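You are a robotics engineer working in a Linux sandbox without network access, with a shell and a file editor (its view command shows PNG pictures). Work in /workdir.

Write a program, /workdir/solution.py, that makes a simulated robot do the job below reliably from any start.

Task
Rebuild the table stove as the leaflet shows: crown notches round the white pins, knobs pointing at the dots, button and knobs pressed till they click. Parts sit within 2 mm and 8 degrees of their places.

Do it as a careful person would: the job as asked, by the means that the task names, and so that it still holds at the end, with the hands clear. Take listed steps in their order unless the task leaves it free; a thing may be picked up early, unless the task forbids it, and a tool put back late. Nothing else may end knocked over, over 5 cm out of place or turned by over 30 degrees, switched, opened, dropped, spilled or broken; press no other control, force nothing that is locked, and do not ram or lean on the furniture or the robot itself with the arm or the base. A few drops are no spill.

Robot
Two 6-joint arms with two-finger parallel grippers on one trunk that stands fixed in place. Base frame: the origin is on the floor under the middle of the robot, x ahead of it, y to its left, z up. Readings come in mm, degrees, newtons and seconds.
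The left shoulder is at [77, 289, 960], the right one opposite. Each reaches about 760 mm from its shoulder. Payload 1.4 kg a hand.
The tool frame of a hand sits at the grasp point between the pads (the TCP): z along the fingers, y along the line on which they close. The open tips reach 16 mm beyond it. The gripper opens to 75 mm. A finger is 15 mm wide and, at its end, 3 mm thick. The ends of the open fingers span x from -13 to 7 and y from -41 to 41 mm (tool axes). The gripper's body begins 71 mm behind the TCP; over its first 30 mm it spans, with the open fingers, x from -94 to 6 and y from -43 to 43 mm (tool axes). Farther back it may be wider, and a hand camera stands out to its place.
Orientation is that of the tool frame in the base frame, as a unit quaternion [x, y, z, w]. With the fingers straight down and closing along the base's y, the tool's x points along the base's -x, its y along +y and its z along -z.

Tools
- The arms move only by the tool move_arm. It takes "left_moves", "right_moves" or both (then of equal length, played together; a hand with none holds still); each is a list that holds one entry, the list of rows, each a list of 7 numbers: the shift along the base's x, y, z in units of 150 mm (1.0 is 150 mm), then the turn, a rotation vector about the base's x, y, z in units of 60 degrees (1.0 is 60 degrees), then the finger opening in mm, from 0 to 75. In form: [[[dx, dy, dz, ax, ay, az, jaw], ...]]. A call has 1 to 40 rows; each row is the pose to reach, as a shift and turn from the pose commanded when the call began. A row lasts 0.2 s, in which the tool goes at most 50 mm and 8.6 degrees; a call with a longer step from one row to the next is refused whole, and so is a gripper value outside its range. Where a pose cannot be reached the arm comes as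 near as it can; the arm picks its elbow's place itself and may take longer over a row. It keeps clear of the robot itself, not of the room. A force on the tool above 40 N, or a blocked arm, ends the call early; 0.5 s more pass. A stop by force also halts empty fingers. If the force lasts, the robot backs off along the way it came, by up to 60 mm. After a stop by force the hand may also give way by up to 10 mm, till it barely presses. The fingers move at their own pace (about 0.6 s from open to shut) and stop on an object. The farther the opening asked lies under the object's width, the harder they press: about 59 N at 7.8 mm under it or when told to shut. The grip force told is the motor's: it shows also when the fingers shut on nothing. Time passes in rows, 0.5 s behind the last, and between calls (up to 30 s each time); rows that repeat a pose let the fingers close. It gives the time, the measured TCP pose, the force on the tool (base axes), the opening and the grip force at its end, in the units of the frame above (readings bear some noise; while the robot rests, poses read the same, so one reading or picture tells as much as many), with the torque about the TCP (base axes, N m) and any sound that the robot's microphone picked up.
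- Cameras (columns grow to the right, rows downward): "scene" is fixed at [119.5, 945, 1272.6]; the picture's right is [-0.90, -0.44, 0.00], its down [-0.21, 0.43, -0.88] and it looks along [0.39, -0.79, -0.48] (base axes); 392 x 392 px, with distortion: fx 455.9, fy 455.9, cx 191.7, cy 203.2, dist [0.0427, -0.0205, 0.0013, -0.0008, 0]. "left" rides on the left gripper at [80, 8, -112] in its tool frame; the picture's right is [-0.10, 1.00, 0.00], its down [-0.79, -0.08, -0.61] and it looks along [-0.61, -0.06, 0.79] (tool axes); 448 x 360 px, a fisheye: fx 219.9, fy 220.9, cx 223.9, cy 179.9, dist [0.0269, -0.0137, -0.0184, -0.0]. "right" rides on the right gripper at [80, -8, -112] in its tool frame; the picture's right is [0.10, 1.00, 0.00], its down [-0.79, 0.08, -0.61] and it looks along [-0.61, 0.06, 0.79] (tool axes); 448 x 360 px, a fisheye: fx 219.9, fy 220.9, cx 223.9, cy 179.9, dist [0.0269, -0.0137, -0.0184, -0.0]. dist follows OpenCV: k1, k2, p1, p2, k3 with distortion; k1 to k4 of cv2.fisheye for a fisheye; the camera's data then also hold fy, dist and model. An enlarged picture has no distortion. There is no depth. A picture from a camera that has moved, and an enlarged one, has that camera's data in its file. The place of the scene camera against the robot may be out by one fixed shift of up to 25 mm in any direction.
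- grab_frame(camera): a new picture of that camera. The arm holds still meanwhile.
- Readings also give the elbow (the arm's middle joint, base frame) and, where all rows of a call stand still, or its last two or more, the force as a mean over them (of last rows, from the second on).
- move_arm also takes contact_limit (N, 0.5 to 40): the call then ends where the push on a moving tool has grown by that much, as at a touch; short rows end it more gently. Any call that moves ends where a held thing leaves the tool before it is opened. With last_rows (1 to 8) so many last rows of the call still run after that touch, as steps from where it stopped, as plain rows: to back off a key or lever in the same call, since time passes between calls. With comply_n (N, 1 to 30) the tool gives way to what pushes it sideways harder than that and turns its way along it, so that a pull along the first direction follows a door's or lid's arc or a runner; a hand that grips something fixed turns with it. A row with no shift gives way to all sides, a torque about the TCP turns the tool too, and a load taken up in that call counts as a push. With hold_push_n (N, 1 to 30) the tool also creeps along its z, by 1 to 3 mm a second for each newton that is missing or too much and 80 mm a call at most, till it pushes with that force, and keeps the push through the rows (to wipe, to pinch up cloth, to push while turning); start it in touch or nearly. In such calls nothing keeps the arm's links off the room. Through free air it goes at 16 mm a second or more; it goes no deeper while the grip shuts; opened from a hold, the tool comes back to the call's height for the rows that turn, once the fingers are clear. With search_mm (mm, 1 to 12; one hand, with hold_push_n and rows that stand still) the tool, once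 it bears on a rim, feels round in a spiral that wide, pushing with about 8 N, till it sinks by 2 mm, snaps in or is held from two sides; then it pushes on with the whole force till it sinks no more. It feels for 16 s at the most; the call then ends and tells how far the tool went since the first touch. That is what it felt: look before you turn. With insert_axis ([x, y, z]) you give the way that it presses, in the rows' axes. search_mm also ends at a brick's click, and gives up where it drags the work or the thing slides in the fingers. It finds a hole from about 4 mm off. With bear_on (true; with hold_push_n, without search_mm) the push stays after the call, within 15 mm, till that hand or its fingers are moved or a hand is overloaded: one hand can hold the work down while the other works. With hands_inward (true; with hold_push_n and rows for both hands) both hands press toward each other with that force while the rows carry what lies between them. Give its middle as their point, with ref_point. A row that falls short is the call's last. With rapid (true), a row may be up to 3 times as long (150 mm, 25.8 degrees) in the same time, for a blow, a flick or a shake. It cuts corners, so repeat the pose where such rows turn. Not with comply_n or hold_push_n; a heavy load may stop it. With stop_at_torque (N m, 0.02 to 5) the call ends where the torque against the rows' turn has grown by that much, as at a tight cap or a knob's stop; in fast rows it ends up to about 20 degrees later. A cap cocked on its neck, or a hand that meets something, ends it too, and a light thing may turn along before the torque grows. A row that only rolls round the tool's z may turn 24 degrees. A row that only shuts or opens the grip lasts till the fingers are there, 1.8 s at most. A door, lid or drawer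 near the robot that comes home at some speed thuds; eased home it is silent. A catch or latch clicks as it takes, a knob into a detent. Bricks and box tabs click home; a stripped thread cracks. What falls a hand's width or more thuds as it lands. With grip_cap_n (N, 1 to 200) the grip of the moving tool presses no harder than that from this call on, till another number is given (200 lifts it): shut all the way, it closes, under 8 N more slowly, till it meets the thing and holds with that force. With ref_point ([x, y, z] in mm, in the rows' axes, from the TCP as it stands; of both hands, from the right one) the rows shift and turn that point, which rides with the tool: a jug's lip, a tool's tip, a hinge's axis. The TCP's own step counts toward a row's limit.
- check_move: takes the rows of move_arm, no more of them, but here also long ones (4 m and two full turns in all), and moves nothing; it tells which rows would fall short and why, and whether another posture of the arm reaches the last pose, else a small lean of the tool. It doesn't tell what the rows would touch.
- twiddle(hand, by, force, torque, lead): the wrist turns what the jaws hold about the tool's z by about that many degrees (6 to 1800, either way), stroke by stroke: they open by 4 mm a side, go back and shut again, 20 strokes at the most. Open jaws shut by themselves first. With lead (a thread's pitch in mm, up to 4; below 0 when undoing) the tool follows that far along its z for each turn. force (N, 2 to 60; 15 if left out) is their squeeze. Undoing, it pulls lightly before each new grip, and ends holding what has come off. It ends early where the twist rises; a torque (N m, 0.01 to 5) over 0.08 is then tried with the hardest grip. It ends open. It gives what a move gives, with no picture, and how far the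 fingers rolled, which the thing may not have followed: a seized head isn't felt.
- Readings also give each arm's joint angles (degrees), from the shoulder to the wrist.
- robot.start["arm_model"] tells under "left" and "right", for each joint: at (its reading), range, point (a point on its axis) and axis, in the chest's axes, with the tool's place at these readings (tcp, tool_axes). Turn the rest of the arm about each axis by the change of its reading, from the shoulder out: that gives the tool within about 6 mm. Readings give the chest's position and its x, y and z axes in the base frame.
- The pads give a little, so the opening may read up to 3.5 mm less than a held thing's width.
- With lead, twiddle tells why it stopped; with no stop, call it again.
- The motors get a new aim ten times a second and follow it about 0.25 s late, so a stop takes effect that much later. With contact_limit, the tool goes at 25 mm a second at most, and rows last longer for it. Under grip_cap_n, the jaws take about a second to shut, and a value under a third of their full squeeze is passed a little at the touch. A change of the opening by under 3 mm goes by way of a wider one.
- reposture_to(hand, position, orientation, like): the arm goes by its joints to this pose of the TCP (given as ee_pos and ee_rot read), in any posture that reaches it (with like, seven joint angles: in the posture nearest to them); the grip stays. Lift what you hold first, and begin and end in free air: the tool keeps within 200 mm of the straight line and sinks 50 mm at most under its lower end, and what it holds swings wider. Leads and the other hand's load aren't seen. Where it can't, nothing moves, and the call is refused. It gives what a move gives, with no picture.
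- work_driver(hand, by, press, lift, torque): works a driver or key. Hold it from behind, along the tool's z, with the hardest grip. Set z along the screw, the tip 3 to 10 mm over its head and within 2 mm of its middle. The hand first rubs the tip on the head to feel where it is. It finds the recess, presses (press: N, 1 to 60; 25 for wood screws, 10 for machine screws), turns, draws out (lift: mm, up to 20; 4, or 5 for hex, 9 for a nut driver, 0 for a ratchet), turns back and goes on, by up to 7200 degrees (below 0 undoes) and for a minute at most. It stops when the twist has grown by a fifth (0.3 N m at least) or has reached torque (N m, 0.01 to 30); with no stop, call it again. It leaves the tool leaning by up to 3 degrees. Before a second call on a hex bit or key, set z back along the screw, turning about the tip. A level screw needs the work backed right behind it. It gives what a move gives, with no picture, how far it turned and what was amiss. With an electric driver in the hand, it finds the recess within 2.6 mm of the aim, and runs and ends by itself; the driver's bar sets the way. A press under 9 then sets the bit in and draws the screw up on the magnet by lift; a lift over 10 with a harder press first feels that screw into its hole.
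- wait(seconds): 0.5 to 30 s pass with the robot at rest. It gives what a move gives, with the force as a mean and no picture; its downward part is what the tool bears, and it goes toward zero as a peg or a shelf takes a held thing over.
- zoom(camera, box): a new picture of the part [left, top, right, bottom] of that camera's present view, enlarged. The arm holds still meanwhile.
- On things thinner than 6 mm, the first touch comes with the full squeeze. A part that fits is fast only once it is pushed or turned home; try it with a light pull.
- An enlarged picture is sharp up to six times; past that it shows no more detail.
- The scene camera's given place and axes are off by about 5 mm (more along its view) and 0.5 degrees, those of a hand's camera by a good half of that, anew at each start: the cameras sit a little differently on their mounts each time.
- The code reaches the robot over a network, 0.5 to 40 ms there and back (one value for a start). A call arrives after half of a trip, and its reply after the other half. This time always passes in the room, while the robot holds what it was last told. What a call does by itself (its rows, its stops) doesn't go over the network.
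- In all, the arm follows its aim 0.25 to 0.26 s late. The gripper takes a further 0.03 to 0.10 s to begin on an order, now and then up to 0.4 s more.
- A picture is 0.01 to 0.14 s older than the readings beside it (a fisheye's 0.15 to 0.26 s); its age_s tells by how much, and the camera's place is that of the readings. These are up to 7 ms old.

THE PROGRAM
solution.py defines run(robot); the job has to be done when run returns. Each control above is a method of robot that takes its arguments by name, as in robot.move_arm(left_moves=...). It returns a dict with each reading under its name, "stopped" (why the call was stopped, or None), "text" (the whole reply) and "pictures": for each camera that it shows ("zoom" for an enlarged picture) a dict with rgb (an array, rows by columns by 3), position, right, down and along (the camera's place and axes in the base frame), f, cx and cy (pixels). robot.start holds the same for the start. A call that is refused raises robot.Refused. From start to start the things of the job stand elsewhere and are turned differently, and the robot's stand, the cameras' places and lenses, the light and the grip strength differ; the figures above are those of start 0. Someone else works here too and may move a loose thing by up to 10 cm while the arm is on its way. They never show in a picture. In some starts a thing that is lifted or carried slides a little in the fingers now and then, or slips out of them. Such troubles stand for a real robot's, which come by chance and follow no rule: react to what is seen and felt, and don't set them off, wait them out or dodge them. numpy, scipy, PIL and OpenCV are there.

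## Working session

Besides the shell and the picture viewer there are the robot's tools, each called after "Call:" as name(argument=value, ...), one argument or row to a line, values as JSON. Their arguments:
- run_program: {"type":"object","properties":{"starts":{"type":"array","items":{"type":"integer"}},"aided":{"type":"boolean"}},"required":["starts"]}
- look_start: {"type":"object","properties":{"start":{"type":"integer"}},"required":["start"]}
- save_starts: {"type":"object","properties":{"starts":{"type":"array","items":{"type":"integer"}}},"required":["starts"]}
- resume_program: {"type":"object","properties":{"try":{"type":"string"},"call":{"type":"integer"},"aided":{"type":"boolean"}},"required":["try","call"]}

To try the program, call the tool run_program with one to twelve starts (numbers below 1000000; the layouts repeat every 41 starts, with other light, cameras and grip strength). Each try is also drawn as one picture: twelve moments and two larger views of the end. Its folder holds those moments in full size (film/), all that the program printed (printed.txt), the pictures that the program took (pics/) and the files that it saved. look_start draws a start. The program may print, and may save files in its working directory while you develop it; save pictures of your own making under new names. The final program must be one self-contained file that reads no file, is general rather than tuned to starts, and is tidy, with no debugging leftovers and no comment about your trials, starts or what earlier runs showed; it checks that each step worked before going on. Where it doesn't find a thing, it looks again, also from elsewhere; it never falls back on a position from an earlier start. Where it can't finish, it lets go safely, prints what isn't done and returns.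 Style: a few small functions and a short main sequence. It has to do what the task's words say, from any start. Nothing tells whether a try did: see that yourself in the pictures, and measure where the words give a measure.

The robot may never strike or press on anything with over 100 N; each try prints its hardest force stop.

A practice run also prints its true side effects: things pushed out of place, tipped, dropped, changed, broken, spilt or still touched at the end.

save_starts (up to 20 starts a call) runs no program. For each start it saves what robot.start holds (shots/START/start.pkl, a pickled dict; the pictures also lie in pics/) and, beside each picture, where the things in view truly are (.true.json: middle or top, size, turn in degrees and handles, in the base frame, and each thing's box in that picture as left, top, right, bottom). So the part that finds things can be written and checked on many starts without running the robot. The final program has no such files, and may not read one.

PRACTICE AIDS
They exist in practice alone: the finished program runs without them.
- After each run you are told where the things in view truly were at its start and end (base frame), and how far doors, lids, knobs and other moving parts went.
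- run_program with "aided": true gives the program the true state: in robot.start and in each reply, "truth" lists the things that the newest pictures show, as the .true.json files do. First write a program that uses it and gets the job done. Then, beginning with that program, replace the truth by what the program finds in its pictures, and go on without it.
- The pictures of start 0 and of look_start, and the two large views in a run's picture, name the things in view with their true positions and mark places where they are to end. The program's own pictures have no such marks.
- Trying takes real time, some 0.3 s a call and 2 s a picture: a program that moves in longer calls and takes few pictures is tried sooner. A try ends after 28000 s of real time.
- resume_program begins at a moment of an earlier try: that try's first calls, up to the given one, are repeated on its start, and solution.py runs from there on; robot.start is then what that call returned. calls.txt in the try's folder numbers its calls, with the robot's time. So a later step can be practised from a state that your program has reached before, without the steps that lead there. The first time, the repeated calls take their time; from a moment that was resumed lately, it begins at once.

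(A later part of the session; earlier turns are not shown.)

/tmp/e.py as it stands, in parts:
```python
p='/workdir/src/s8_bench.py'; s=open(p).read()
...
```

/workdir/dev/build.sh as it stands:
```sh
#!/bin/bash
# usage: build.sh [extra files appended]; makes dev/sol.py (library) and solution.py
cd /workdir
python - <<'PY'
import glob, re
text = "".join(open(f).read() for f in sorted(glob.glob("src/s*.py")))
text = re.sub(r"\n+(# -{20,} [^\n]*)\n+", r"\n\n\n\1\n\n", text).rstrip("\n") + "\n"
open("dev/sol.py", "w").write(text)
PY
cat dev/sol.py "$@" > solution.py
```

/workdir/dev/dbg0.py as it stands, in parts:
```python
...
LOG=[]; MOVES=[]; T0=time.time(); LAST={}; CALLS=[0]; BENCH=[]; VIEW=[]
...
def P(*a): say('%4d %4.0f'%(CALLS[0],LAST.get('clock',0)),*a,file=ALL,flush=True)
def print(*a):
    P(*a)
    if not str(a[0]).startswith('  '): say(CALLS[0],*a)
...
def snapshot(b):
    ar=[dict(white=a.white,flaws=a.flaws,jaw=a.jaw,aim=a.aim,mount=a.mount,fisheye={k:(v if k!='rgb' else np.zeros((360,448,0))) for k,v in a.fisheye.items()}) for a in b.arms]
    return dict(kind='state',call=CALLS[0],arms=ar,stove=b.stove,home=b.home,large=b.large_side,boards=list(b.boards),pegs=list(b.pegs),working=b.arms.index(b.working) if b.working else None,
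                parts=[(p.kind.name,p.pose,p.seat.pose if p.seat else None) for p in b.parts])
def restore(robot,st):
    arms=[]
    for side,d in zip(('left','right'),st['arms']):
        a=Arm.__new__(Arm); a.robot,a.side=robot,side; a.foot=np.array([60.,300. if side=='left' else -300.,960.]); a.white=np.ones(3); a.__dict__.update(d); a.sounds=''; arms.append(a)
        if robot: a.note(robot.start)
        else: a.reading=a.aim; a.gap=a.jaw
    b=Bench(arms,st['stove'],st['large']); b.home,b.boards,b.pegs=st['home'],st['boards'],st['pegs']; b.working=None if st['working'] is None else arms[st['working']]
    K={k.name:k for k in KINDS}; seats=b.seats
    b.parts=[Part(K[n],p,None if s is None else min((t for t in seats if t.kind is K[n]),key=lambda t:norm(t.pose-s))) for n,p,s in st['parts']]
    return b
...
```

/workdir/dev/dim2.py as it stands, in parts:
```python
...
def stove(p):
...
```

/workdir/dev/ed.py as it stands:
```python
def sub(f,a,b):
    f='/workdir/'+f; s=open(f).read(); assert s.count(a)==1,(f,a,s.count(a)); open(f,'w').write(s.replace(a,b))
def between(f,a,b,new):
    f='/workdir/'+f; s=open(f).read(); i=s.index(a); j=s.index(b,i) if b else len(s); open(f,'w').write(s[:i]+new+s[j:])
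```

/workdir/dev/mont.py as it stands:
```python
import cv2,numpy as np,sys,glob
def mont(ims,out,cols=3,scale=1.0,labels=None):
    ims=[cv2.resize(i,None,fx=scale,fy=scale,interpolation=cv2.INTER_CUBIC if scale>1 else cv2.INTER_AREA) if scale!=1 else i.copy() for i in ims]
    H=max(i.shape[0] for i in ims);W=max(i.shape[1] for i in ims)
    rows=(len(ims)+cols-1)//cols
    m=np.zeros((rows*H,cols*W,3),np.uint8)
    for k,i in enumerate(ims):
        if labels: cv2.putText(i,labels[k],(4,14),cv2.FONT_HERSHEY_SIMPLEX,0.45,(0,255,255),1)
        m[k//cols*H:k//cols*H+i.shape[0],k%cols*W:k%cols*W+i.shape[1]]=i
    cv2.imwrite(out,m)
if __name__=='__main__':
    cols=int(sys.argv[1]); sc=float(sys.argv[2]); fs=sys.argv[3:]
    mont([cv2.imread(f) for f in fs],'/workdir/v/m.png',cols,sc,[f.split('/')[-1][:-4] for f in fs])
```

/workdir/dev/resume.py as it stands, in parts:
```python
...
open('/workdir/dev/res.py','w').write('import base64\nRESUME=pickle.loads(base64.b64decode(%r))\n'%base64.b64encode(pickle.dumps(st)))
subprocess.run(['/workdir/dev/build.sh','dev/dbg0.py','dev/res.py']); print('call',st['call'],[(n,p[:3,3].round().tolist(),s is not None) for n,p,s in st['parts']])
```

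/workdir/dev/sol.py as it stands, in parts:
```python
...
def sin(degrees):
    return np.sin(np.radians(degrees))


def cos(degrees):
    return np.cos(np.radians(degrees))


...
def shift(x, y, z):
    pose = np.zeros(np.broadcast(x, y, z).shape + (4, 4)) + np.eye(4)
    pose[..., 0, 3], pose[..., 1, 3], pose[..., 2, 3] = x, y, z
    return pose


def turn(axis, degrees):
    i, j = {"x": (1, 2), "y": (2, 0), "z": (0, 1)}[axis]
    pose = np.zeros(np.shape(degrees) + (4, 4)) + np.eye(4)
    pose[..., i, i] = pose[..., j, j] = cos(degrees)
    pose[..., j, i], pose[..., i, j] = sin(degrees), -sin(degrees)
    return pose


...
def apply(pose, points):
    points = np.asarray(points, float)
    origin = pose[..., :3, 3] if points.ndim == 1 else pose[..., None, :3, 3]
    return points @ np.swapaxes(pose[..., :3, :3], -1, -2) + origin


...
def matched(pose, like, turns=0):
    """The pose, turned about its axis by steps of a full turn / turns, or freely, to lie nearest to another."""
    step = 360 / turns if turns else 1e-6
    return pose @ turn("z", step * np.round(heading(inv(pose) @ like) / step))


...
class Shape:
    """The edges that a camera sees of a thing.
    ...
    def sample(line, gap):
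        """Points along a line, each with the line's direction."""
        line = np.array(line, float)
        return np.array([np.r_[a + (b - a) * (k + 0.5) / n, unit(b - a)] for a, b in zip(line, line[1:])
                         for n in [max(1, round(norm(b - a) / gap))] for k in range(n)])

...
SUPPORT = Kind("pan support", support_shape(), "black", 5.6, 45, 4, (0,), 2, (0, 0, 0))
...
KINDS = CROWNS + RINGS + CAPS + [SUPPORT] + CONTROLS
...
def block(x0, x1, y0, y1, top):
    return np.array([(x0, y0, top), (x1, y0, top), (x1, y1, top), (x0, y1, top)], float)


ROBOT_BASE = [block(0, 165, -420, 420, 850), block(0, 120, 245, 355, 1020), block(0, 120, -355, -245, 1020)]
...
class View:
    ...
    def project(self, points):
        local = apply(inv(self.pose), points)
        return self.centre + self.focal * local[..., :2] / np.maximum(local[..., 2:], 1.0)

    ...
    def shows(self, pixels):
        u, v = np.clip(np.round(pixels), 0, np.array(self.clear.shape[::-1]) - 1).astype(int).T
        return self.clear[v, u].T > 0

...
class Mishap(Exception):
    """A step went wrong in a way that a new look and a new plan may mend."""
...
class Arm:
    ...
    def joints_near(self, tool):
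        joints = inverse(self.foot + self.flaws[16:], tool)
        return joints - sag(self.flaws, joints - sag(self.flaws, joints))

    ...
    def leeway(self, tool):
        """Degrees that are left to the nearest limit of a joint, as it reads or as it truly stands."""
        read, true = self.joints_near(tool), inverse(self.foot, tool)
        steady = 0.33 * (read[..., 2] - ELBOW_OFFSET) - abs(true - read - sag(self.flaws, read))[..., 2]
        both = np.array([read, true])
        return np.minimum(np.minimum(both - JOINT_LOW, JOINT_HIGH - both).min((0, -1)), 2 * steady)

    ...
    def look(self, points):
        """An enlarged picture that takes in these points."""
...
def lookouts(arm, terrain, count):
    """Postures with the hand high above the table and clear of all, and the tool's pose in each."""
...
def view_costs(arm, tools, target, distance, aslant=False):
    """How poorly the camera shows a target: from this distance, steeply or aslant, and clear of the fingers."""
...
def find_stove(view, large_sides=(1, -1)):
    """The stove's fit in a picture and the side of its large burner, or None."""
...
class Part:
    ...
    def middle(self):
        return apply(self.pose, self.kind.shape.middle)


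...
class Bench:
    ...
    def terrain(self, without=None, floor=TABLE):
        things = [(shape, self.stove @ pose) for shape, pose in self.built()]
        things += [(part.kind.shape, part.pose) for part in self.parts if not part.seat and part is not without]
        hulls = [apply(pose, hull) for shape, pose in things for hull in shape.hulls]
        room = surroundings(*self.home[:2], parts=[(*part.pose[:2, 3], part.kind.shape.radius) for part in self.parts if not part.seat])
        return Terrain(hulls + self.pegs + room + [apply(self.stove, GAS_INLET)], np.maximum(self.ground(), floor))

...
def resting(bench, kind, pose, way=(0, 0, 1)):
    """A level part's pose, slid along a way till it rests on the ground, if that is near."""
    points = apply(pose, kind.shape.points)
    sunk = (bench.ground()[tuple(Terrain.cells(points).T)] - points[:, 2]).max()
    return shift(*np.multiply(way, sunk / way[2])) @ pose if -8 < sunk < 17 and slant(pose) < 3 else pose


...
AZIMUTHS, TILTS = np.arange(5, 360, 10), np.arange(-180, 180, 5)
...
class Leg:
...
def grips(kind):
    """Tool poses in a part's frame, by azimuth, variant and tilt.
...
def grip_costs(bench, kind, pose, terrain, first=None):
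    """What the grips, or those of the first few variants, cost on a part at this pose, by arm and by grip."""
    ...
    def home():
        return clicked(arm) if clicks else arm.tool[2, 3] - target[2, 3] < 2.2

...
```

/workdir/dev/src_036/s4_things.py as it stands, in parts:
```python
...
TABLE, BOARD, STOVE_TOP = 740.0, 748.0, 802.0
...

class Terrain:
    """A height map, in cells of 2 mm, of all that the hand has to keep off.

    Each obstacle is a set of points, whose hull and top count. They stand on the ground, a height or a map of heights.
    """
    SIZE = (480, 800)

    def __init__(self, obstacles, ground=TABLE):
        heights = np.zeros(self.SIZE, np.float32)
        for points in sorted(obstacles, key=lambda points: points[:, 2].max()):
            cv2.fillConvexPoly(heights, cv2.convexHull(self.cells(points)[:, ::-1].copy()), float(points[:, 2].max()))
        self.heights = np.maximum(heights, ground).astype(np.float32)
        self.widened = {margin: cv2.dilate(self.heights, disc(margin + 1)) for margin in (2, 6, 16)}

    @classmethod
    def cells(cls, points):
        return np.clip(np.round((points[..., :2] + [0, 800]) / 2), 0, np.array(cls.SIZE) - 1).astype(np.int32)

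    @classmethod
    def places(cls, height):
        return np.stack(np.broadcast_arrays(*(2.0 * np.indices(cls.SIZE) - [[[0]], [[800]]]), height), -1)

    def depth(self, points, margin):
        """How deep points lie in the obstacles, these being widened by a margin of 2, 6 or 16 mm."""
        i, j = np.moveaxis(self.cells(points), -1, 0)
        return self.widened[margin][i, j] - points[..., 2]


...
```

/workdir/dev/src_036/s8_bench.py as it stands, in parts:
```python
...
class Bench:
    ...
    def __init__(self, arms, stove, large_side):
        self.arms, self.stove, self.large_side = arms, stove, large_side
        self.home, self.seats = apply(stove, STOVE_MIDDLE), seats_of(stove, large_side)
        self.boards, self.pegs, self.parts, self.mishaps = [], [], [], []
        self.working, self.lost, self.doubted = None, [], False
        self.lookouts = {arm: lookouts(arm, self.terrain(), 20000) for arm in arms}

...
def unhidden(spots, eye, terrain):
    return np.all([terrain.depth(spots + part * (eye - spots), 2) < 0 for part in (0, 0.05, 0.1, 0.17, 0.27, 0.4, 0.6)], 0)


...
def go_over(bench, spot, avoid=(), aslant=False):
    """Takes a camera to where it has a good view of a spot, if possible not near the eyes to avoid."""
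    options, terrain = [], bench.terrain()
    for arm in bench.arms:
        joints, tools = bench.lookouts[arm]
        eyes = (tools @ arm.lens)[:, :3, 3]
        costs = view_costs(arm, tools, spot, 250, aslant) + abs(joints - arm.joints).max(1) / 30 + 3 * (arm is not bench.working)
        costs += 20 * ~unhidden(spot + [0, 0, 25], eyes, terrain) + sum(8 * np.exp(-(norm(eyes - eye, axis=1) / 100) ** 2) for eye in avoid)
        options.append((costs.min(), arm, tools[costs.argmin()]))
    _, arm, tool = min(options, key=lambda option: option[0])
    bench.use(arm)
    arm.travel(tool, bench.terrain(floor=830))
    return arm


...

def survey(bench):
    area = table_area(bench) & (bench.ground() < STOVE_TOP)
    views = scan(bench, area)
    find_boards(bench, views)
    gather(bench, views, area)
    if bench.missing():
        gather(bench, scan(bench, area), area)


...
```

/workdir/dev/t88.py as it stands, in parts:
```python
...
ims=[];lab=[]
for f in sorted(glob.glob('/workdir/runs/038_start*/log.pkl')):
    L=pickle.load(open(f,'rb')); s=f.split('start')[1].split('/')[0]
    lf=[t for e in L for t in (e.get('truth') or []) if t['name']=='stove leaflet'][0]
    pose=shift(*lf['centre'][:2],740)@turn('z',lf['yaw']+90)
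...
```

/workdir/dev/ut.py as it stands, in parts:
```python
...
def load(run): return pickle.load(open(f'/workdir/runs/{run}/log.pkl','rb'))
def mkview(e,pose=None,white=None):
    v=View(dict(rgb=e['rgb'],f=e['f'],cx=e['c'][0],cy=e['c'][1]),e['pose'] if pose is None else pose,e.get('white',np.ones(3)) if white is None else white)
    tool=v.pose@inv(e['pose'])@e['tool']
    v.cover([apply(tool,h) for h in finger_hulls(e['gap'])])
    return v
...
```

View /workdir/v/m.png

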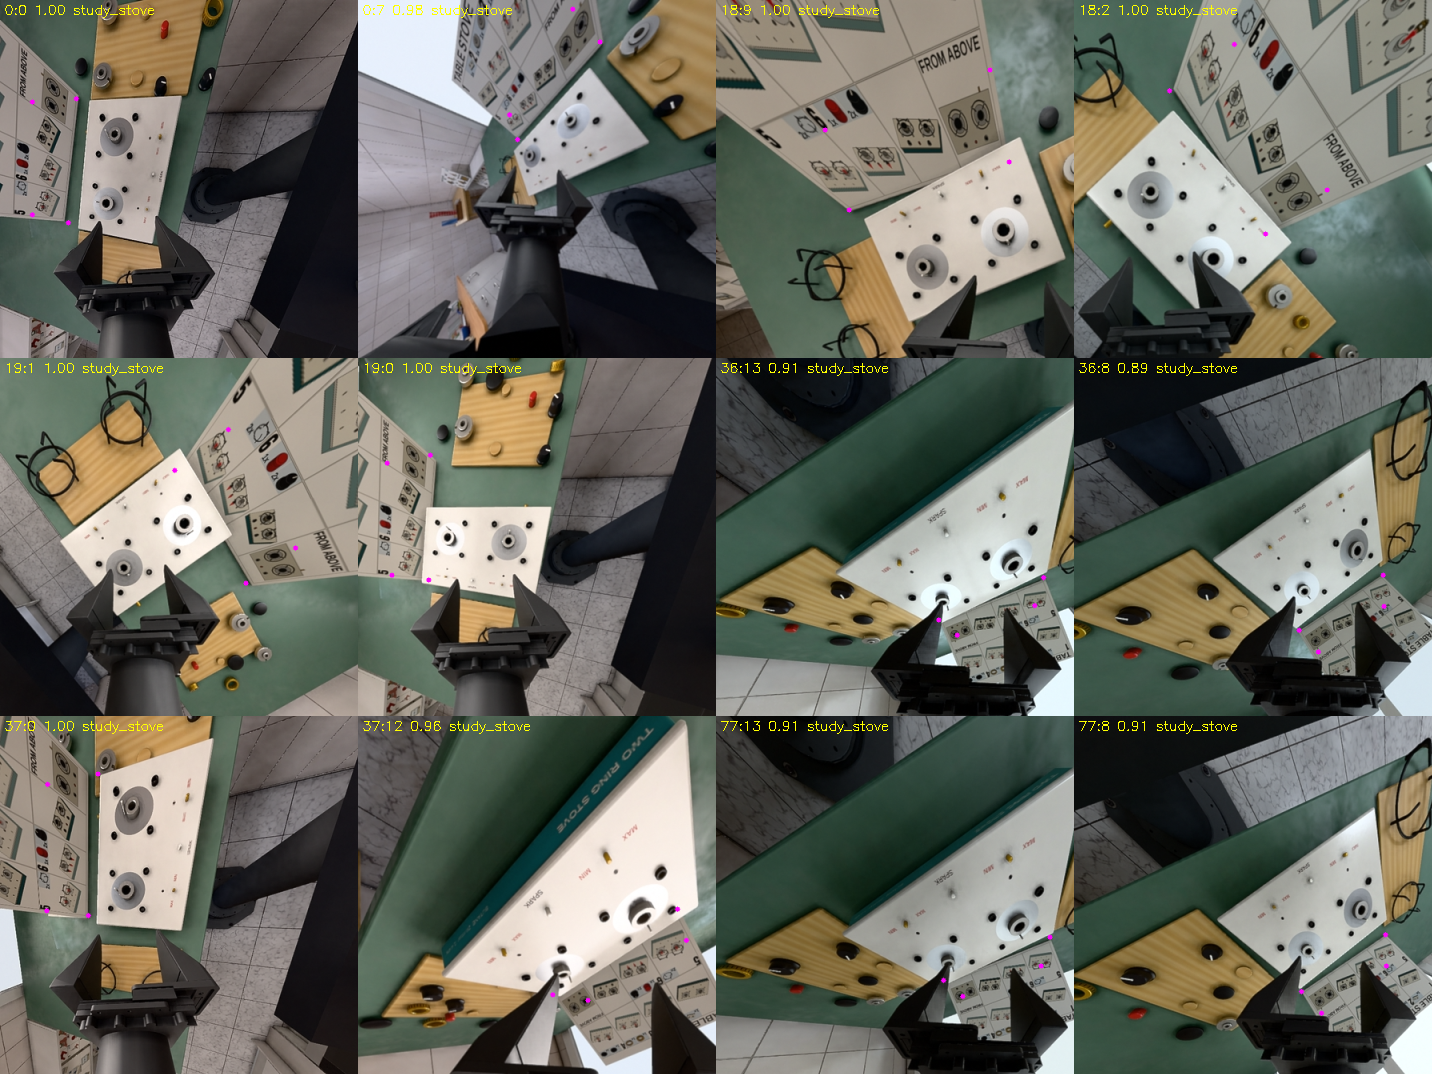

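```bash
cd /workdir/dev && cat > t89.py <<'EOF'
from ut import *
import sol
exec(open('dbg0.py').read().split("def restore")[1].split("@wrap")[0].join(["def restore",""]))
old=sol.surroundings
sol.variants=lambda k: np.array([(0,0,0,0),(0,2,2,0),(0,3.5,3.5,0),(0,1,2,0),(3,0,0,0),(3,1,2,0),(-5,0,0,0),(-5,2,2,0)])
for f in sorted(glob.glob('/workdir/runs/038_start*/log.pkl')):
    L=pickle.load(open(f,'rb')); s=f.split('start')[1].split('/')[0]
    lf=[t for e in L for t in (e.get('truth') or []) if t['name']=='stove leaflet'][0]
    pose=shift(*lf['centre'][:2],740)@turn('z',lf['yaw']+90)
    b=restore(None,[e for e in L if e['kind']=='state' and len(e['parts'])==11][0])
    part=max((p for p in b.parts if p.kind is not SUPPORT),key=lambda p:np.hypot(p.middle[0]-60,abs(p.middle[1])-300))
    b.parts=[p for p in b.parts if p is part or KINDS.index(p.kind)>=KINDS.index(part.kind)//2*2]
    for name in ('zone','true'):
        sol.surroundings=old if name=='zone' else lambda *a,**k: ROBOT_BASE+[apply(pose,block(-100+0.55*z,96,-213,213,z+14)) for z in range(0,266,14)]
        part.pose=matched(part.pose,b.stove@turn('z',5)); P=resting(b,part.kind,part.pose)
        c=grip_costs(b,part.kind,P,b.terrain(without=part))[1]; out=[]
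        for v in range(c.shape[1]):
            a,t=np.unravel_index(c[:,v].argmin(),c[:,v].shape); tool=P@grips(part.kind)[a,v,t]
            out.append('%4.0f t%2d y%3.0f l%2.0f'%(c[a,v,t],TILTS[t],b.arms[1].joints_near(tool)[4],b.arms[1].leeway(tool)) if c[a,v,t]<900 else '       -         ')
        print('%3s'%s,name,'|'.join(out))
EOF
python t89.py
```

```text
  0 zone        -         |  13 t50 y -1 l 5|  26 t50 y  9 l 7|  17 t50 y -1 l 5|       -         |       -         |       -         |  11 t50 y -1 l10
  0 true        -         |  13 t50 y -1 l 5|  26 t50 y  9 l 7|  17 t50 y -1 l 5|       -         |       -         |       -         |  11 t50 y -1 l10
 18 zone   41 t50 y  2 l 6|   9 t50 y 11 l 9|  14 t50 y 12 l14|  11 t50 y 11 l 9|       -         |  14 t50 y 11 l 6|  10 t50 y 11 l 8|   9 t50 y 11 l14
 18 true    8 t50 y  2 l 6|   7 t50 y  2 l13|  13 t50 y 12 l14|   8 t50 y  2 l13|       -         |   9 t50 y  2 l10|   6 t50 y  2 l11|   6 t50 y  2 l17
 19 zone        -         |       -         |  11 t50 y  2 l 6|       -         |       -         |       -         |       -         |   8 t50 y  2 l 6
 19 true        -         |       -         |  11 t50 y  2 l 6|       -         |       -         |       -         |       -         |   8 t50 y  2 l 6
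 36 zone   16 t55 y 30 l13|  41 t55 y 31 l16|  41 t50 y 29 l 9|  45 t55 y 31 l16|  17 t55 y 30 l11|  45 t55 y 31 l15|  16 t55 y 30 l15|  10 t50 y 29 l 9
 36 true    6 t50 y  1 l18|   6 t45 y  1 l10|   5 t45 y  1 l15|   6 t45 y  1 l10|   6 t50 y  1 l16|   8 t45 y  1 l 7|   6 t50 y  1 l21|   5 t45 y  1 l14
 37 zone    9 t50 y -4 l 5|   7 t50 y -4 l12|   7 t50 y -4 l16|   7 t50 y -4 l12|  34 t55 y 15 l12|   7 t50 y -4 l 9|   6 t50 y -4 l10|   6 t50 y -4 l16
 37 true    9 t50 y -4 l 5|   7 t50 y -4 l12|   7 t50 y -4 l16|   7 t50 y -4 l12|  34 t55 y 15 l12|   7 t50 y -4 l 9|   6 t50 y -4 l10|   6 t50 y -4 l16
 77 zone        -         |  44 t55 y 31 l 7|  40 t50 y 20 l10|  51 t55 y 31 l 7|       -         |  51 t55 y 31 l 5|  22 t55 y 30 l 6|  40 t50 y 20 l10
 77 true    7 t50 y  1 l10|   8 t50 y 11 l13|   7 t45 y  1 l 6|  10 t50 y 11 l13|   7 t50 y  1 l 8|  11 t50 y 11 l11|   6 t50 y  1 l14|   7 t45 y  1 l 6
```

```bash
cd /workdir && grep -n "surroundings\|go_over" src/*.py && cd dev && cat > t90.py <<'EOF'
# the sheet's geometry, from calibration views
from ut import *
D=[]
for f in sorted(glob.glob('/workdir/runs/038_start*/log.pkl')):
    L=pickle.load(open(f,'rb'))
    lf=[t for e in L for t in (e.get('truth') or []) if t['name']=='stove leaflet'][0]
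    st=[e for e in L if e['kind']=='state'][0]; ts=[t for e in L for t in (e.get('truth') or []) if t['name']=='table stove'][0]
    off=st['home'][:2]-ts['centre'][:2]
    pose=shift(*(lf['centre'][:2]+off),740)@turn('z',lf['yaw']+90)
    for e in L:
        if e['kind']=='look' and e['tag']=='study_stove':
            v=mkview(e); r=find_stove(v,(st['large'],))
            if r: v.pose=st['stove']@inv(r[0].pose)@v.pose; v.eye=v.pose[:3,3]; D.append((v,pose))
pickle.dump([(v.rgb,v.pose,v.focal,v.centre,v.clear,p) for v,p in D],open('/tmp/leaf.pkl','wb'))
ims=[]
s,y=np.mgrid[320:-30:-1,240:-240:-1.0]
for v,pose in D:
    P=apply(pose,np.stack([-92+s*sin(28),y,3+s*cos(28)],-1)); px=v.project(P).astype(np.float32)
    share=cv2.remap(v.clear,px,None,0).mean()
    im=cv2.remap(v.rgb[...,::-1].copy(),px,None,1); cv2.rectangle(im,(30,23),(450,320),(255,0,255),1); ims.append((share,im))
mont([i for _,i in sorted(ims,key=lambda a:-a[0])[:9]],'/workdir/v/m.png',3,1,['']*9)
EOF
python t90.py
```

```text
src/s4_things.py:126:def surroundings(x, y, doubt=0, parts=()):
src/s7_cal.py:116:    terrain = Terrain(surroundings(380, 200, 150), 860)
src/s7_cal.py:140:        terrain = Terrain(surroundings(*apply(stove, STOVE_MIDDLE)[:2]), 860)
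src/s8_bench.py:80:        room = surroundings(*self.home[:2], parts=[(*part.pose[:2, 3], part.kind.shape.radius) for part in self.parts if not part.seat])
src/s8_bench.py:306:def go_over(bench, spot, avoid=(), aslant=False):
src/s8_bench.py:322:    return go_over(bench, spot, avoid).look(np.vstack([circle(*spot + [0, 0, z], radius) for z in (0, 0.5 * radius)]))
src/s9b_act.py:135:        arm = go_over(bench, part.middle, eyes, aslant=True)
```

View /workdir/v/m.png

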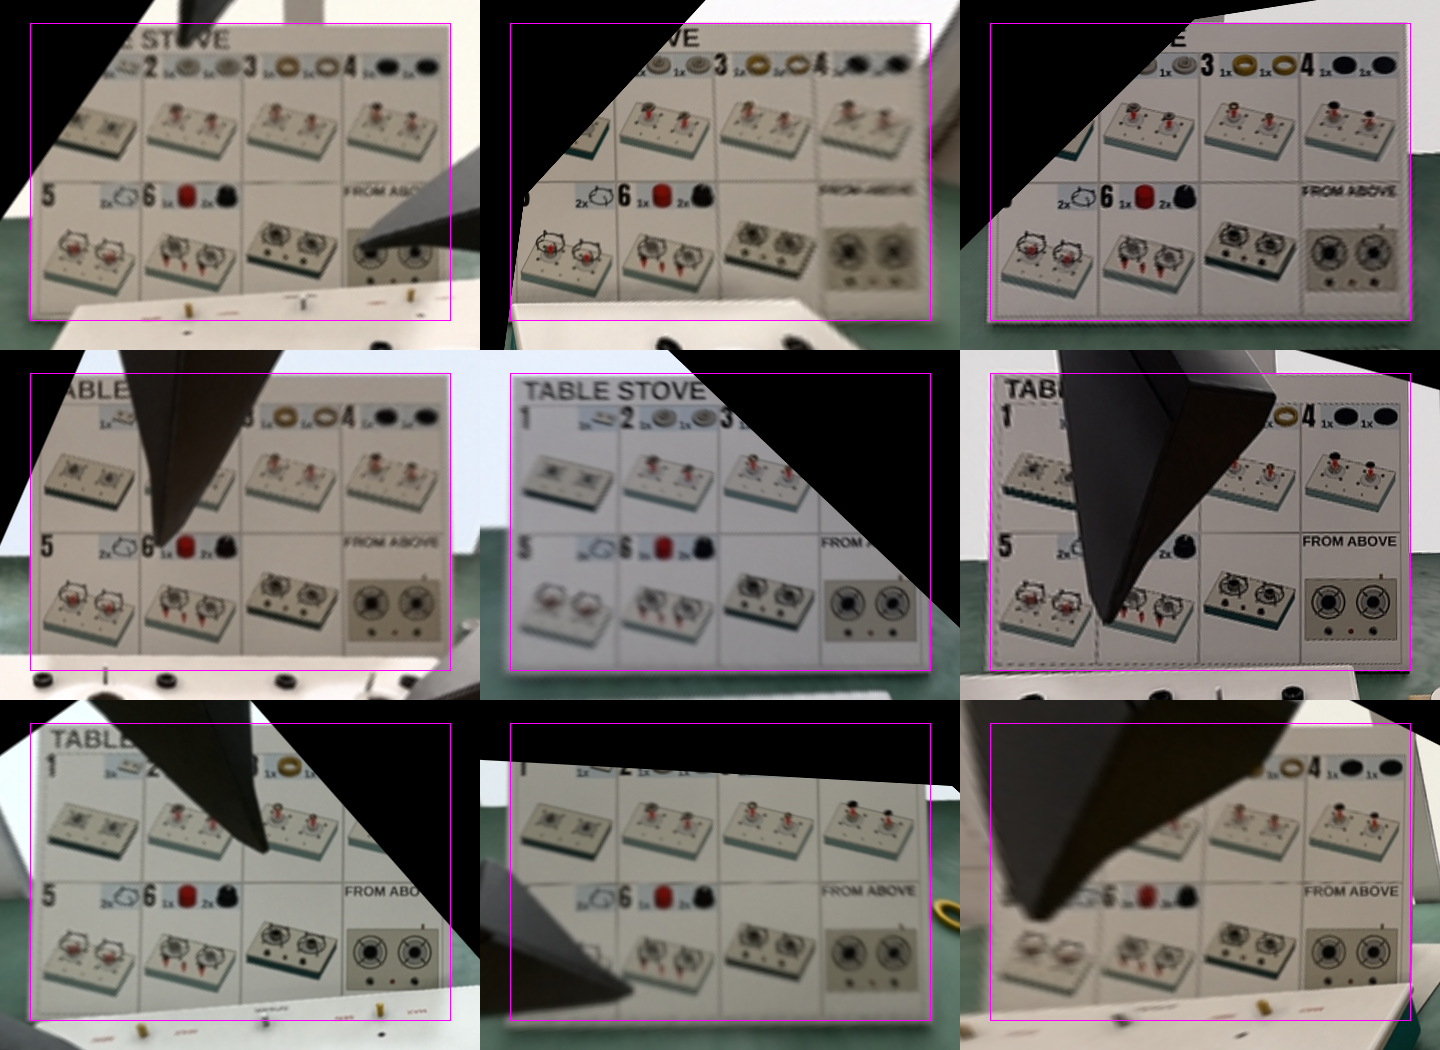

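```bash
cd /workdir/dev && python - <<'EOF'
from ed import *
between('src/s4_things.py','def surroundings(','class Terrain:','''def behind_stove(x, y):
    """Roughly where the middle of the leaflet's lower edge is, the stove's box being at x, y."""
    return shift(x + 180, y - 20, TABLE)


def leaflet_border(margin):
    """Points round the leaflet's sheet, which leans back, at this distance outside its edge."""
    corners = np.array([(0, -210), (297, -210), (297, 210), (0, 210), (0, -210)])
    up, y = Shape.sample(corners + margin * np.sign(corners - 1), 20)[:, :2].T
    return np.c_[up * sin(28), y, 2 + up * cos(28)]


def surroundings(x, y, doubt=0, leaflet=None):
    """What stands round a stove at x, y: the robot's base, the walls, and the leaflet or a wide zone for it."""
    leaflet, front, side = (behind_stove(x, y), 35, 265 + doubt) if leaflet is None else (leaflet, 18, 217)
    sheet = [apply(leaflet, block(0.53 * z - front, 240, -side, side, z + 14)) for z in range(0, 266, 14)]
    return ROBOT_BASE + sheet + [block(0, 960, -800, y - 730 + doubt / 2, 2000), block(x + 420, 960, -800, 800, 2000)]


''')
sub('src/s8_bench.py','''        room = surroundings(*self.home[:2], parts=[(*part.pose[:2, 3], part.kind.shape.radius) for part in self.parts if not part.seat])
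''','''        room = surroundings(*self.home[:2], leaflet=self.leaflet)
''')
sub('src/s8_bench.py','''        self.working, self.lost, self.doubted = None, [], False
''','''        self.leaflet, self.working, self.lost, self.doubted = None, None, [], False
''')
between('src/s8_bench.py','def go_over(','    _, arm, tool = min(options','''def go_over(bench, spot, avoid=(), aslant=False, distance=250):
    """Takes a camera to where it has a good view of a spot, if possible not near the eyes to avoid."""
    options, terrain = [], bench.terrain()
    for arm in bench.arms:
        joints, tools = bench.lookouts[arm]
        eyes = (tools @ arm.lens)[:, :3, 3]
        costs = view_costs(arm, tools, spot, distance, aslant) + 20 * ~unhidden(spot + [0, 0, 25], eyes, terrain)
        costs += abs(joints - arm.joints).max(1) / 30 + 3 * (arm is not bench.working)
        costs += sum(8 * np.exp(-(norm(eyes - eye, axis=1) / 100) ** 2) for eye in avoid)
        options.append((costs.min(), arm, tools[costs.argmin()]))
''')
sub('src/s8_bench.py','''def survey(bench):
''','''def find_leaflet(bench):
    """Puts the leaflet on the map: where there is plain paper all round inside its edge, and none outside."""
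    x, y, yaw = np.mgrid[-60:61:4, -110:111:4, -12:13:1.5].reshape(3, -1)
    guess, eyes = behind_stove(*bench.home[:2]), []
    poses = guess @ shift(x, y, 0) @ turn("z", yaw)
    while bench.leaflet is None and len(eyes) < 4:
        arm = go_over(bench, apply(guess, [20, 0, 150]), eyes, aslant=True, distance=400)
        view = arm.look(apply(guess, leaflet_border(80)))
        pixels = [view.project(apply(poses, leaflet_border(margin))).astype(np.float32) for margin in (-4, 4)]
        inside, outside = (np.log(cv2.remap(view.tones, ring, None, cv2.INTER_LINEAR) + 8) for ring in pixels)
        paper = np.median(inside, 1, keepdims=True)
        inside, outside = (np.minimum(norm(ring - paper, axis=2) / 0.5, 1) for ring in (inside, outside))
        merits = ((outside - inside) * view.shows(pixels[1])).mean(1)
        bench.leaflet = poses[merits.argmax()] if merits.max() > 0.4 else None
        eyes.append(view.eye)


def survey(bench):
    find_leaflet(bench)
''')
EOF
cat > dbg7.py <<'EOF'


# ---- experiment: looks at the leaflet only
def survey(bench):
    LOG.append(snapshot(bench)); guess, eyes = behind_stove(*bench.home[:2]), []
    for n in range(3):
        arm = go_over(bench, apply(guess, [20, 0, 150]), eyes, aslant=True, distance=400)
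        view = arm.look(apply(guess, leaflet_border(80))); eyes.append(view.eye)
    raise Mishap('only looking')
EOF
python - <<'EOF'
from ed import *
sub('dev/dbg0.py',"stove=b.stove,home=b.home,","stove=b.stove,home=b.home,leaflet=b.leaflet,")
sub('dev/dbg0.py',"b.home,b.boards,b.pegs=","b.leaflet=st.get('leaflet'); b.home,b.boards,b.pegs=")
EOF
cd ..; dev/build.sh dev/dbg0.py dev/dbg7.py; cd dev; python - <<'EOF'
from ut import *
print(leaflet_border(4).shape, leaflet_border(-4).shape, leaflet_border(4)[[0,14,15,40]])
EOF
```

```text
(72, 3) (70, 3) [[   2.9  -214.      7.44]
 [ 136.54 -214.    258.79]
 [ 141.31 -203.81  267.77]
 [  98.35  214.    186.98]]
```

```bash
cd /workdir/dev && python - <<'EOF'
from ed import *
between('src/s4_things.py','    corners = np.array([(0, -210)','    return np.c_[up * sin','''    corners = np.array([(-1, -1), (1, -1), (1, 1), (-1, 1)]) * [148.5 + margin, 210 + margin] + [148.5, 0]
    up, y = np.linspace(corners, np.roll(corners, 1, 0), 18, endpoint=False).reshape(-1, 2).T
''')
EOF
cd ..; dev/build.sh dev/dbg0.py dev/dbg7.py; cd dev; python - <<'EOF'
from ut import *
print(leaflet_border(4).shape, leaflet_border(-4).shape, leaflet_border(4)[:5])
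EOF
```

```text
(72, 3) (72, 3) [[  -1.88 -214.     -1.53]
 [ 141.31 -214.    267.77]
 [ 141.31  214.    267.77]
 [  -1.88  214.     -1.53]
 [  -1.88 -190.22   -1.53]]
```

Call:
run_program(
  starts=[36,19,18,31,23,30,205,252],
  aided=true,
)

```text
start 36: the program ran to its end; ended at 101 s after 44 calls; force stops 0; side effects: none; picture: runs/039_start36/film.png
truly, at the start (base frame, mm): table stove middle [401.0, 181.0, 784.0], turned -85.0 degrees; large burner crown middle [535.0, -119.0, 761.0], turned -67.0 degrees; large flame ring middle [711.0, -120.0, 745.0], turned -89.0 degrees; large stove cap middle [478.0, -303.0, 746.0], turned 49.0 degrees; stove pan support middle [507.0, 495.0, 775.0], turned 88.0 degrees; small burner crown middle [510.0, -220.0, 761.0], turned -160.0 degrees; small flame ring middle [284.0, -281.0, 745.0], turned -29.0 degrees; small stove cap middle [427.0, -146.0, 754.0], turned 61.0 degrees; stove pan support middle [272.0, 505.0, 775.0], turned -27.0 degrees; stove knob middle [335.0, -80.0, 758.0], turned -127.0 degrees; stove knob middle [309.0, -200.0, 758.0], turned 116.0 degrees; spark button middle [365.0, -288.0, 748.0], turned 125.0 degrees; burner board middle [410.0, -145.0, 747.0], turned -90.0 degrees
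truly, at the end (base frame, mm): table stove middle [401.0, 181.0, 784.0], turned -85.0 degrees; large burner crown middle [535.0, -119.0, 761.0], turned -67.0 degrees; large flame ring middle [711.0, -120.0, 745.0], turned -89.0 degrees; large stove cap middle [478.0, -303.0, 746.0], turned 49.0 degrees; stove pan support middle [507.0, 495.0, 775.0], turned 88.0 degrees; small burner crown middle [510.0, -220.0, 761.0], turned -160.0 degrees; small flame ring middle [284.0, -281.0, 745.0], turned -29.0 degrees; small stove cap middle [427.0, -146.0, 754.0], turned 61.0 degrees; stove pan support middle [272.0, 505.0, 775.0], turned -27.0 degrees; stove knob middle [335.0, -80.0, 758.0], turned -127.0 degrees; stove knob middle [309.0, -200.0, 758.0], turned 116.0 degrees; spark button middle [365.0, -288.0, 748.0], turned 125.0 degrees; stove leaflet middle [692.0, 206.0, 873.0], turned -91.0 degrees; burner board middle [410.0, -145.0, 747.0], turned -90.0 degrees; support board middle [396.0, 495.0, 744.0], turned -90.0 degrees
44 The stove is not rebuilt: only looking
44 END calls 44 pics 17 real 113 cpu 13

start 19: the program ran to its end; ended at 113 s after 46 calls; force stops 0; side effects: none; picture: runs/039_start19/film.png
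truly, at the start (base frame, mm): table stove middle [554.0, 185.0, 784.0], turned -178.0 degrees; large burner crown middle [662.0, -169.0, 761.0], turned -86.0 degrees; large flame ring middle [541.0, -368.0, 745.0], turned -73.0 degrees; large stove cap middle [588.0, -292.0, 754.0], turned 167.0 degrees; stove pan support middle [686.0, 479.0, 771.0], turned 142.0 degrees; small burner crown middle [679.0, -315.0, 753.0], turned 165.0 degrees; small flame ring middle [425.0, -297.0, 753.0], turned -179.0 degrees; small stove cap middle [747.0, -183.0, 746.0], turned -54.0 degrees; stove pan support middle [448.0, 488.0, 771.0], turned -178.0 degrees; stove knob middle [416.0, -88.0, 758.0], turned 74.0 degrees; stove knob middle [410.0, -201.0, 758.0], turned -133.0 degrees; spark button middle [472.0, -225.0, 756.0], turned 72.0 degrees; burner board middle [554.0, -189.0, 747.0], turned -93.0 degrees
truly, at the end (base frame, mm): table stove middle [554.0, 185.0, 784.0], turned -178.0 degrees; large burner crown middle [662.0, -169.0, 761.0], turned -86.0 degrees; large flame ring middle [541.0, -368.0, 745.0], turned -73.0 degrees; large stove cap middle [588.0, -292.0, 754.0], turned 167.0 degrees; stove pan support middle [686.0, 479.0, 771.0], turned 142.0 degrees; small burner crown middle [679.0, -315.0, 753.0], turned 165.0 degrees; small flame ring middle [425.0, -297.0, 753.0], turned -179.0 degrees; small stove cap middle [747.0, -183.0, 746.0], turned -54.0 degrees; stove pan support middle [448.0, 488.0, 771.0], turned -178.0 degrees; stove knob middle [416.0, -88.0, 758.0], turned 74.0 degrees; stove knob middle [410.0, -201.0, 758.0], turned -133.0 degrees; spark button middle [472.0, -225.0, 756.0], turned 72.0 degrees; stove leaflet middle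 [857.0, 106.0, 873.0], turned -89.0 degrees; support board middle [568.0, 441.0, 744.0], turned -89.0 degrees; burner board middle [554.0, -189.0, 747.0], turned -93.0 degrees
46 The stove is not rebuilt: only looking
46 END calls 46 pics 17 real 118 cpu 12

start 18: the program ran to its end; ended at 109 s after 46 calls; force stops 0; side effects: none; picture: runs/039_start18/film.png
truly, at the start (base frame, mm): table stove middle [522.0, 185.0, 784.0], turned 91.0 degrees; large burner crown middle [579.0, -88.0, 761.0], turned 110.0 degrees; large flame ring middle [390.0, -276.0, 749.0], turned -177.0 degrees; large stove cap middle [477.0, -73.0, 754.0], turned -120.0 degrees; stove pan support middle [604.0, 568.0, 771.0], turned 132.0 degrees; small burner crown middle [614.0, -320.0, 753.0], turned -111.0 degrees; small flame ring middle [583.0, -184.0, 753.0], turned 19.0 degrees; small stove cap middle [709.0, -77.0, 746.0], turned 143.0 degrees; stove pan support middle [398.0, 566.0, 771.0], turned 8.0 degrees; stove knob middle [391.0, -53.0, 758.0], turned -16.0 degrees; stove knob middle [324.0, -216.0, 750.0], turned -167.0 degrees; spark button middle [554.0, -286.0, 748.0], turned -67.0 degrees; burner board middle [510.0, -145.0, 747.0], turned -90.0 degrees
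truly, at the end (base frame, mm): table stove middle [522.0, 185.0, 784.0], turned 91.0 degrees; large burner crown middle [579.0, -88.0, 761.0], turned 110.0 degrees; large flame ring middle [390.0, -276.0, 749.0], turned -177.0 degrees; large stove cap middle [477.0, -73.0, 754.0], turned -120.0 degrees; stove pan support middle [604.0, 568.0, 771.0], turned 132.0 degrees; small burner crown middle [614.0, -320.0, 753.0], turned -111.0 degrees; small flame ring middle [583.0, -184.0, 753.0], turned 19.0 degrees; small stove cap middle [709.0, -77.0, 746.0], turned 143.0 degrees; stove pan support middle [398.0, 566.0, 771.0], turned 8.0 degrees; stove knob middle [391.0, -53.0, 758.0], turned -16.0 degrees; stove knob middle [324.0, -216.0, 750.0], turned -167.0 degrees; spark button middle [554.0, -286.0, 748.0], turned -67.0 degrees; burner board middle [510.0, -145.0, 747.0], turned -90.0 degrees
46 The stove is not rebuilt: only looking
46 END calls 46 pics 17 real 118 cpu 13

start 31: the program ran to its end; ended at 113 s after 46 calls; force stops 0; side effects: none; picture: runs/039_start31/film.png
truly, at the start (base frame, mm): table stove middle [380.0, 190.0, 784.0], turned -90.0 degrees; large burner crown middle [490.0, -59.0, 761.0], turned -38.0 degrees; large flame ring middle [562.0, -164.0, 745.0], turned -106.0 degrees; large stove cap middle [266.0, -270.0, 747.0], turned -70.0 degrees; stove pan support middle [514.0, 544.0, 771.0], turned 98.0 degrees; small burner crown middle [440.0, -230.0, 761.0], turned -101.0 degrees; small flame ring middle [195.0, -266.0, 745.0], turned -12.0 degrees; small stove cap middle [326.0, -200.0, 754.0], turned 13.0 degrees; stove pan support middle [339.0, 457.0, 775.0], turned 176.0 degrees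; stove knob middle [257.0, -37.0, 758.0], turned 112.0 degrees; stove knob middle [191.0, -127.0, 750.0], turned -133.0 degrees; spark button middle [193.0, -191.0, 749.0], turned -152.0 degrees; burner board middle [360.0, -145.0, 747.0], turned -90.0 degrees; stove leaflet middle [651.0, 190.0, 873.0], turned -91.0 degrees; support board middle [364.0, 479.0, 744.0], turned -89.0 degrees
truly, at the end (base frame, mm): table stove middle [380.0, 190.0, 784.0], turned -90.0 degrees; large burner crown middle [490.0, -59.0, 761.0], turned -38.0 degrees; large flame ring middle [562.0, -164.0, 745.0], turned -106.0 degrees; large stove cap middle [266.0, -270.0, 747.0], turned -70.0 degrees; stove pan support middle [514.0, 544.0, 771.0], turned 98.0 degrees; small burner crown middle [440.0, -230.0, 761.0], turned -101.0 degrees; small flame ring middle [195.0, -266.0, 745.0], turned -12.0 degrees; small stove cap middle [326.0, -200.0, 754.0], turned 13.0 degrees; stove pan support middle [339.0, 457.0, 775.0], turned 176.0 degrees; stove knob middle [257.0, -37.0, 758.0], turned 112.0 degrees; stove knob middle [191.0, -127.0, 750.0], turned -133.0 degrees; spark button middle [193.0, -191.0, 749.0], turned -152.0 degrees; stove leaflet middle [651.0, 190.0, 873.0], turned -91.0 degrees; burner board middle [360.0, -145.0, 747.0], turned -90.0 degrees
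46 The stove is not rebuilt: only looking
46 END calls 46 pics 17 real 121 cpu 12

start 23: the program ran to its end; ended at 111 s after 45 calls; force stops 0; side effects: none; picture: runs/039_start23/film.png
truly, at the start (base frame, mm): table stove middle [420.0, 178.0, 784.0], turned 85.0 degrees; large burner crown middle [560.0, -73.0, 761.0], turned 60.0 degrees; large flame ring middle [397.0, -329.0, 745.0], turned -161.0 degrees; large stove cap middle [555.0, -199.0, 754.0], turned -65.0 degrees; stove pan support middle [634.0, 493.0, 771.0], turned 18.0 degrees; small burner crown middle [673.0, -299.0, 753.0], turned -119.0 degrees; small flame ring middle [302.0, -99.0, 750.0], turned -169.0 degrees; small stove cap middle [484.0, -81.0, 757.0], turned -84.0 degrees; stove pan support middle [367.0, 564.0, 771.0], turned 108.0 degrees; stove knob middle [383.0, -103.0, 758.0], turned -176.0 degrees; stove knob middle [331.0, -178.0, 758.0], turned 125.0 degrees; spark button middle [334.0, -245.0, 756.0], turned -134.0 degrees; burner board middle [460.0, -145.0, 747.0], turned -90.0 degrees; support board middle [460.0, 480.0, 744.0], turned -90.0 degrees
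truly, at the end (base frame, mm): table stove middle [420.0, 178.0, 784.0], turned 85.0 degrees; large burner crown middle [560.0, -73.0, 761.0], turned 60.0 degrees; large flame ring middle [397.0, -329.0, 745.0], turned -161.0 degrees; large stove cap middle [555.0, -199.0, 754.0], turned -65.0 degrees; stove pan support middle [634.0, 493.0, 771.0], turned 18.0 degrees; small burner crown middle [673.0, -299.0, 753.0], turned -119.0 degrees; small flame ring middle [302.0, -99.0, 750.0], turned -169.0 degrees; small stove cap middle [484.0, -81.0, 757.0], turned -84.0 degrees; stove pan support middle [367.0, 564.0, 771.0], turned 108.0 degrees; stove knob middle [383.0, -103.0, 758.0], turned -176.0 degrees; stove knob middle [331.0, -178.0, 758.0], turned 125.0 degrees; spark button middle [334.0, -245.0, 756.0], turned -134.0 degrees; burner board middle [460.0, -145.0, 747.0], turned -90.0 degrees; stove leaflet middle [744.0, 117.0, 873.0], turned -95.0 degrees
45 The stove is not rebuilt: only looking
45 END calls 45 pics 17 real 120 cpu 12

start 30: the program ran to its end; ended at 119 s after 47 calls; force stops 0; side effects: none; picture: runs/039_start30/film.png
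truly, at the start (base frame, mm): table stove middle [509.0, 237.0, 784.0], turned 86.0 degrees; large burner crown middle [541.0, -25.0, 761.0], turned -30.0 degrees; large flame ring middle [552.0, -106.0, 753.0], turned -117.0 degrees; large stove cap middle [354.0, -183.0, 750.0], turned 119.0 degrees; stove pan support middle [658.0, 576.0, 771.0], turned 169.0 degrees; small burner crown middle [562.0, -183.0, 761.0], turned -53.0 degrees; small flame ring middle [326.0, -69.0, 745.0], turned -18.0 degrees; small stove cap middle [708.0, -80.0, 746.0], turned -132.0 degrees; stove pan support middle [470.0, 618.0, 771.0], turned 9.0 degrees; stove knob middle [464.0, 12.0, 758.0], turned -132.0 degrees; stove knob middle [462.0, -107.0, 758.0], turned -26.0 degrees; spark button middle [465.0, -164.0, 756.0], turned 173.0 degrees; burner board middle [510.0, -95.0, 747.0], turned -90.0 degrees; support board middle [496.0, 545.0, 744.0], turned -87.0 degrees
truly, at the end (base frame, mm): table stove middle [509.0, 237.0, 784.0], turned 86.0 degrees; large burner crown middle [541.0, -25.0, 761.0], turned -30.0 degrees; large flame ring middle [552.0, -106.0, 753.0], turned -117.0 degrees; large stove cap middle [354.0, -183.0, 750.0], turned 119.0 degrees; stove pan support middle [658.0, 576.0, 771.0], turned 169.0 degrees; small burner crown middle [562.0, -183.0, 761.0], turned -53.0 degrees; small flame ring middle [326.0, -69.0, 745.0], turned -18.0 degrees; small stove cap middle [708.0, -80.0, 746.0], turned -132.0 degrees; stove pan support middle [470.0, 618.0, 771.0], turned 9.0 degrees; stove knob middle [464.0, 12.0, 758.0], turned -132.0 degrees; stove knob middle [462.0, -107.0, 758.0], turned -26.0 degrees; spark button middle [465.0, -164.0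, 756.0], turned 173.0 degrees
47 The stove is not rebuilt: only looking
47 END calls 47 pics 17 real 124 cpu 11

start 205: the program ran to its end; ended at 113 s after 44 calls; force stops 0; side effects: none; picture: runs/039_start205/film.png
truly, at the start (base frame, mm): table stove middle [561.0, 148.0, 784.0], turned -90.0 degrees; large burner crown middle [660.0, -123.0, 761.0], turned 60.0 degrees; large flame ring middle [398.0, -249.0, 750.0], turned -180.0 degrees; large stove cap middle [578.0, -338.0, 746.0], turned 42.0 degrees; stove pan support middle [670.0, 468.0, 771.0], turned -28.0 degrees; small burner crown middle [660.0, -270.0, 761.0], turned -160.0 degrees; small flame ring middle [411.0, -311.0, 750.0], turned -135.0 degrees; stove pan support middle [458.0, 513.0, 771.0], turned 162.0 degrees; stove knob middle [489.0, -94.0, 758.0], turned 75.0 degrees; stove knob middle [375.0, -112.0, 750.0], turned 27.0 degrees; spark button middle [504.0, -220.0, 756.0], turned -169.0 degrees
truly, at the end (base frame, mm): table stove middle [561.0, 148.0, 784.0], turned -90.0 degrees; large burner crown middle [660.0, -123.0, 761.0], turned 60.0 degrees; large flame ring middle [398.0, -249.0, 750.0], turned -180.0 degrees; large stove cap middle [578.0, -338.0, 746.0], turned 42.0 degrees; stove pan support middle [670.0, 468.0, 771.0], turned -28.0 degrees; small burner crown middle [660.0, -270.0, 761.0], turned -160.0 degrees; small flame ring middle [411.0, -311.0, 750.0], turned -135.0 degrees; small stove cap middle [747.0, -171.0, 746.0], turned 129.0 degrees; stove pan support middle [458.0, 513.0, 771.0], turned 162.0 degrees; stove knob middle [489.0, -94.0, 758.0], turned 75.0 degrees; stove knob middle [375.0, -112.0,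 750.0], turned 27.0 degrees; spark button middle [504.0, -220.0, 756.0], turned -169.0 degrees; stove leaflet middle [857.0, 108.0, 873.0], turned -93.0 degrees; support board middle [543.0, 430.0, 744.0], turned -90.0 degrees
44 The stove is not rebuilt: only looking
44 END calls 44 pics 17 real 122 cpu 14

start 252: the program ran to its end; ended at 106 s after 44 calls; force stops 0; side effects: none; picture: runs/039_start252/film.png
truly, at the start (base frame, mm): table stove middle [565.0, 139.0, 784.0], turned -91.0 degrees; large burner crown middle [651.0, -115.0, 761.0], turned -133.0 degrees; large flame ring middle [380.0, -108.0, 745.0], turned 40.0 degrees; large stove cap middle [693.0, -320.0, 747.0], turned 156.0 degrees; stove pan support middle [706.0, 477.0, 775.0], turned 129.0 degrees; small burner crown middle [603.0, -270.0, 761.0], turned -52.0 degrees; small flame ring middle [493.0, -363.0, 745.0], turned -19.0 degrees; small stove cap middle [381.0, -259.0, 746.0], turned 102.0 degrees; stove pan support middle [429.0, 514.0, 771.0], turned 70.0 degrees; stove knob middle [458.0, -144.0, 758.0], turned 138.0 degrees; stove knob middle [522.0, -194.0, 758.0], turned 9.0 degrees; spark button middle [555.0, -380.0, 748.0], turned 114.0 degrees
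truly, at the end (base frame, mm): table stove middle [565.0, 139.0, 784.0], turned -91.0 degrees; large burner crown middle [651.0, -115.0, 761.0], turned -133.0 degrees; large flame ring middle [380.0, -108.0, 745.0], turned 40.0 degrees; large stove cap middle [693.0, -320.0, 747.0], turned 156.0 degrees; stove pan support middle [706.0, 477.0, 775.0], turned 129.0 degrees; small burner crown middle [603.0, -270.0, 761.0], turned -52.0 degrees; small flame ring middle [493.0, -363.0, 745.0], turned -19.0 degrees; small stove cap middle [381.0, -259.0, 746.0], turned 102.0 degrees; stove pan support middle [429.0, 514.0, 771.0], turned 70.0 degrees; stove knob middle [458.0, -144.0, 758.0], turned 138.0 degrees; stove knob middle [522.0, -194.0, 758.0], turned 9.0 degrees; spark button middle [555.0, -380.0, 748.0], turned 114.0 degrees; stove leaflet middle [848.0, 80.0, 873.0], turned -89.0 degrees; burner board middle [560.0, -195.0, 747.0], turned -90.0 degrees; support board middle [563.0, 448.0, 744.0], turned -85.0 degrees
44 The stove is not rebuilt: only looking
44 END calls 44 pics 17 real 116 cpu 13
```

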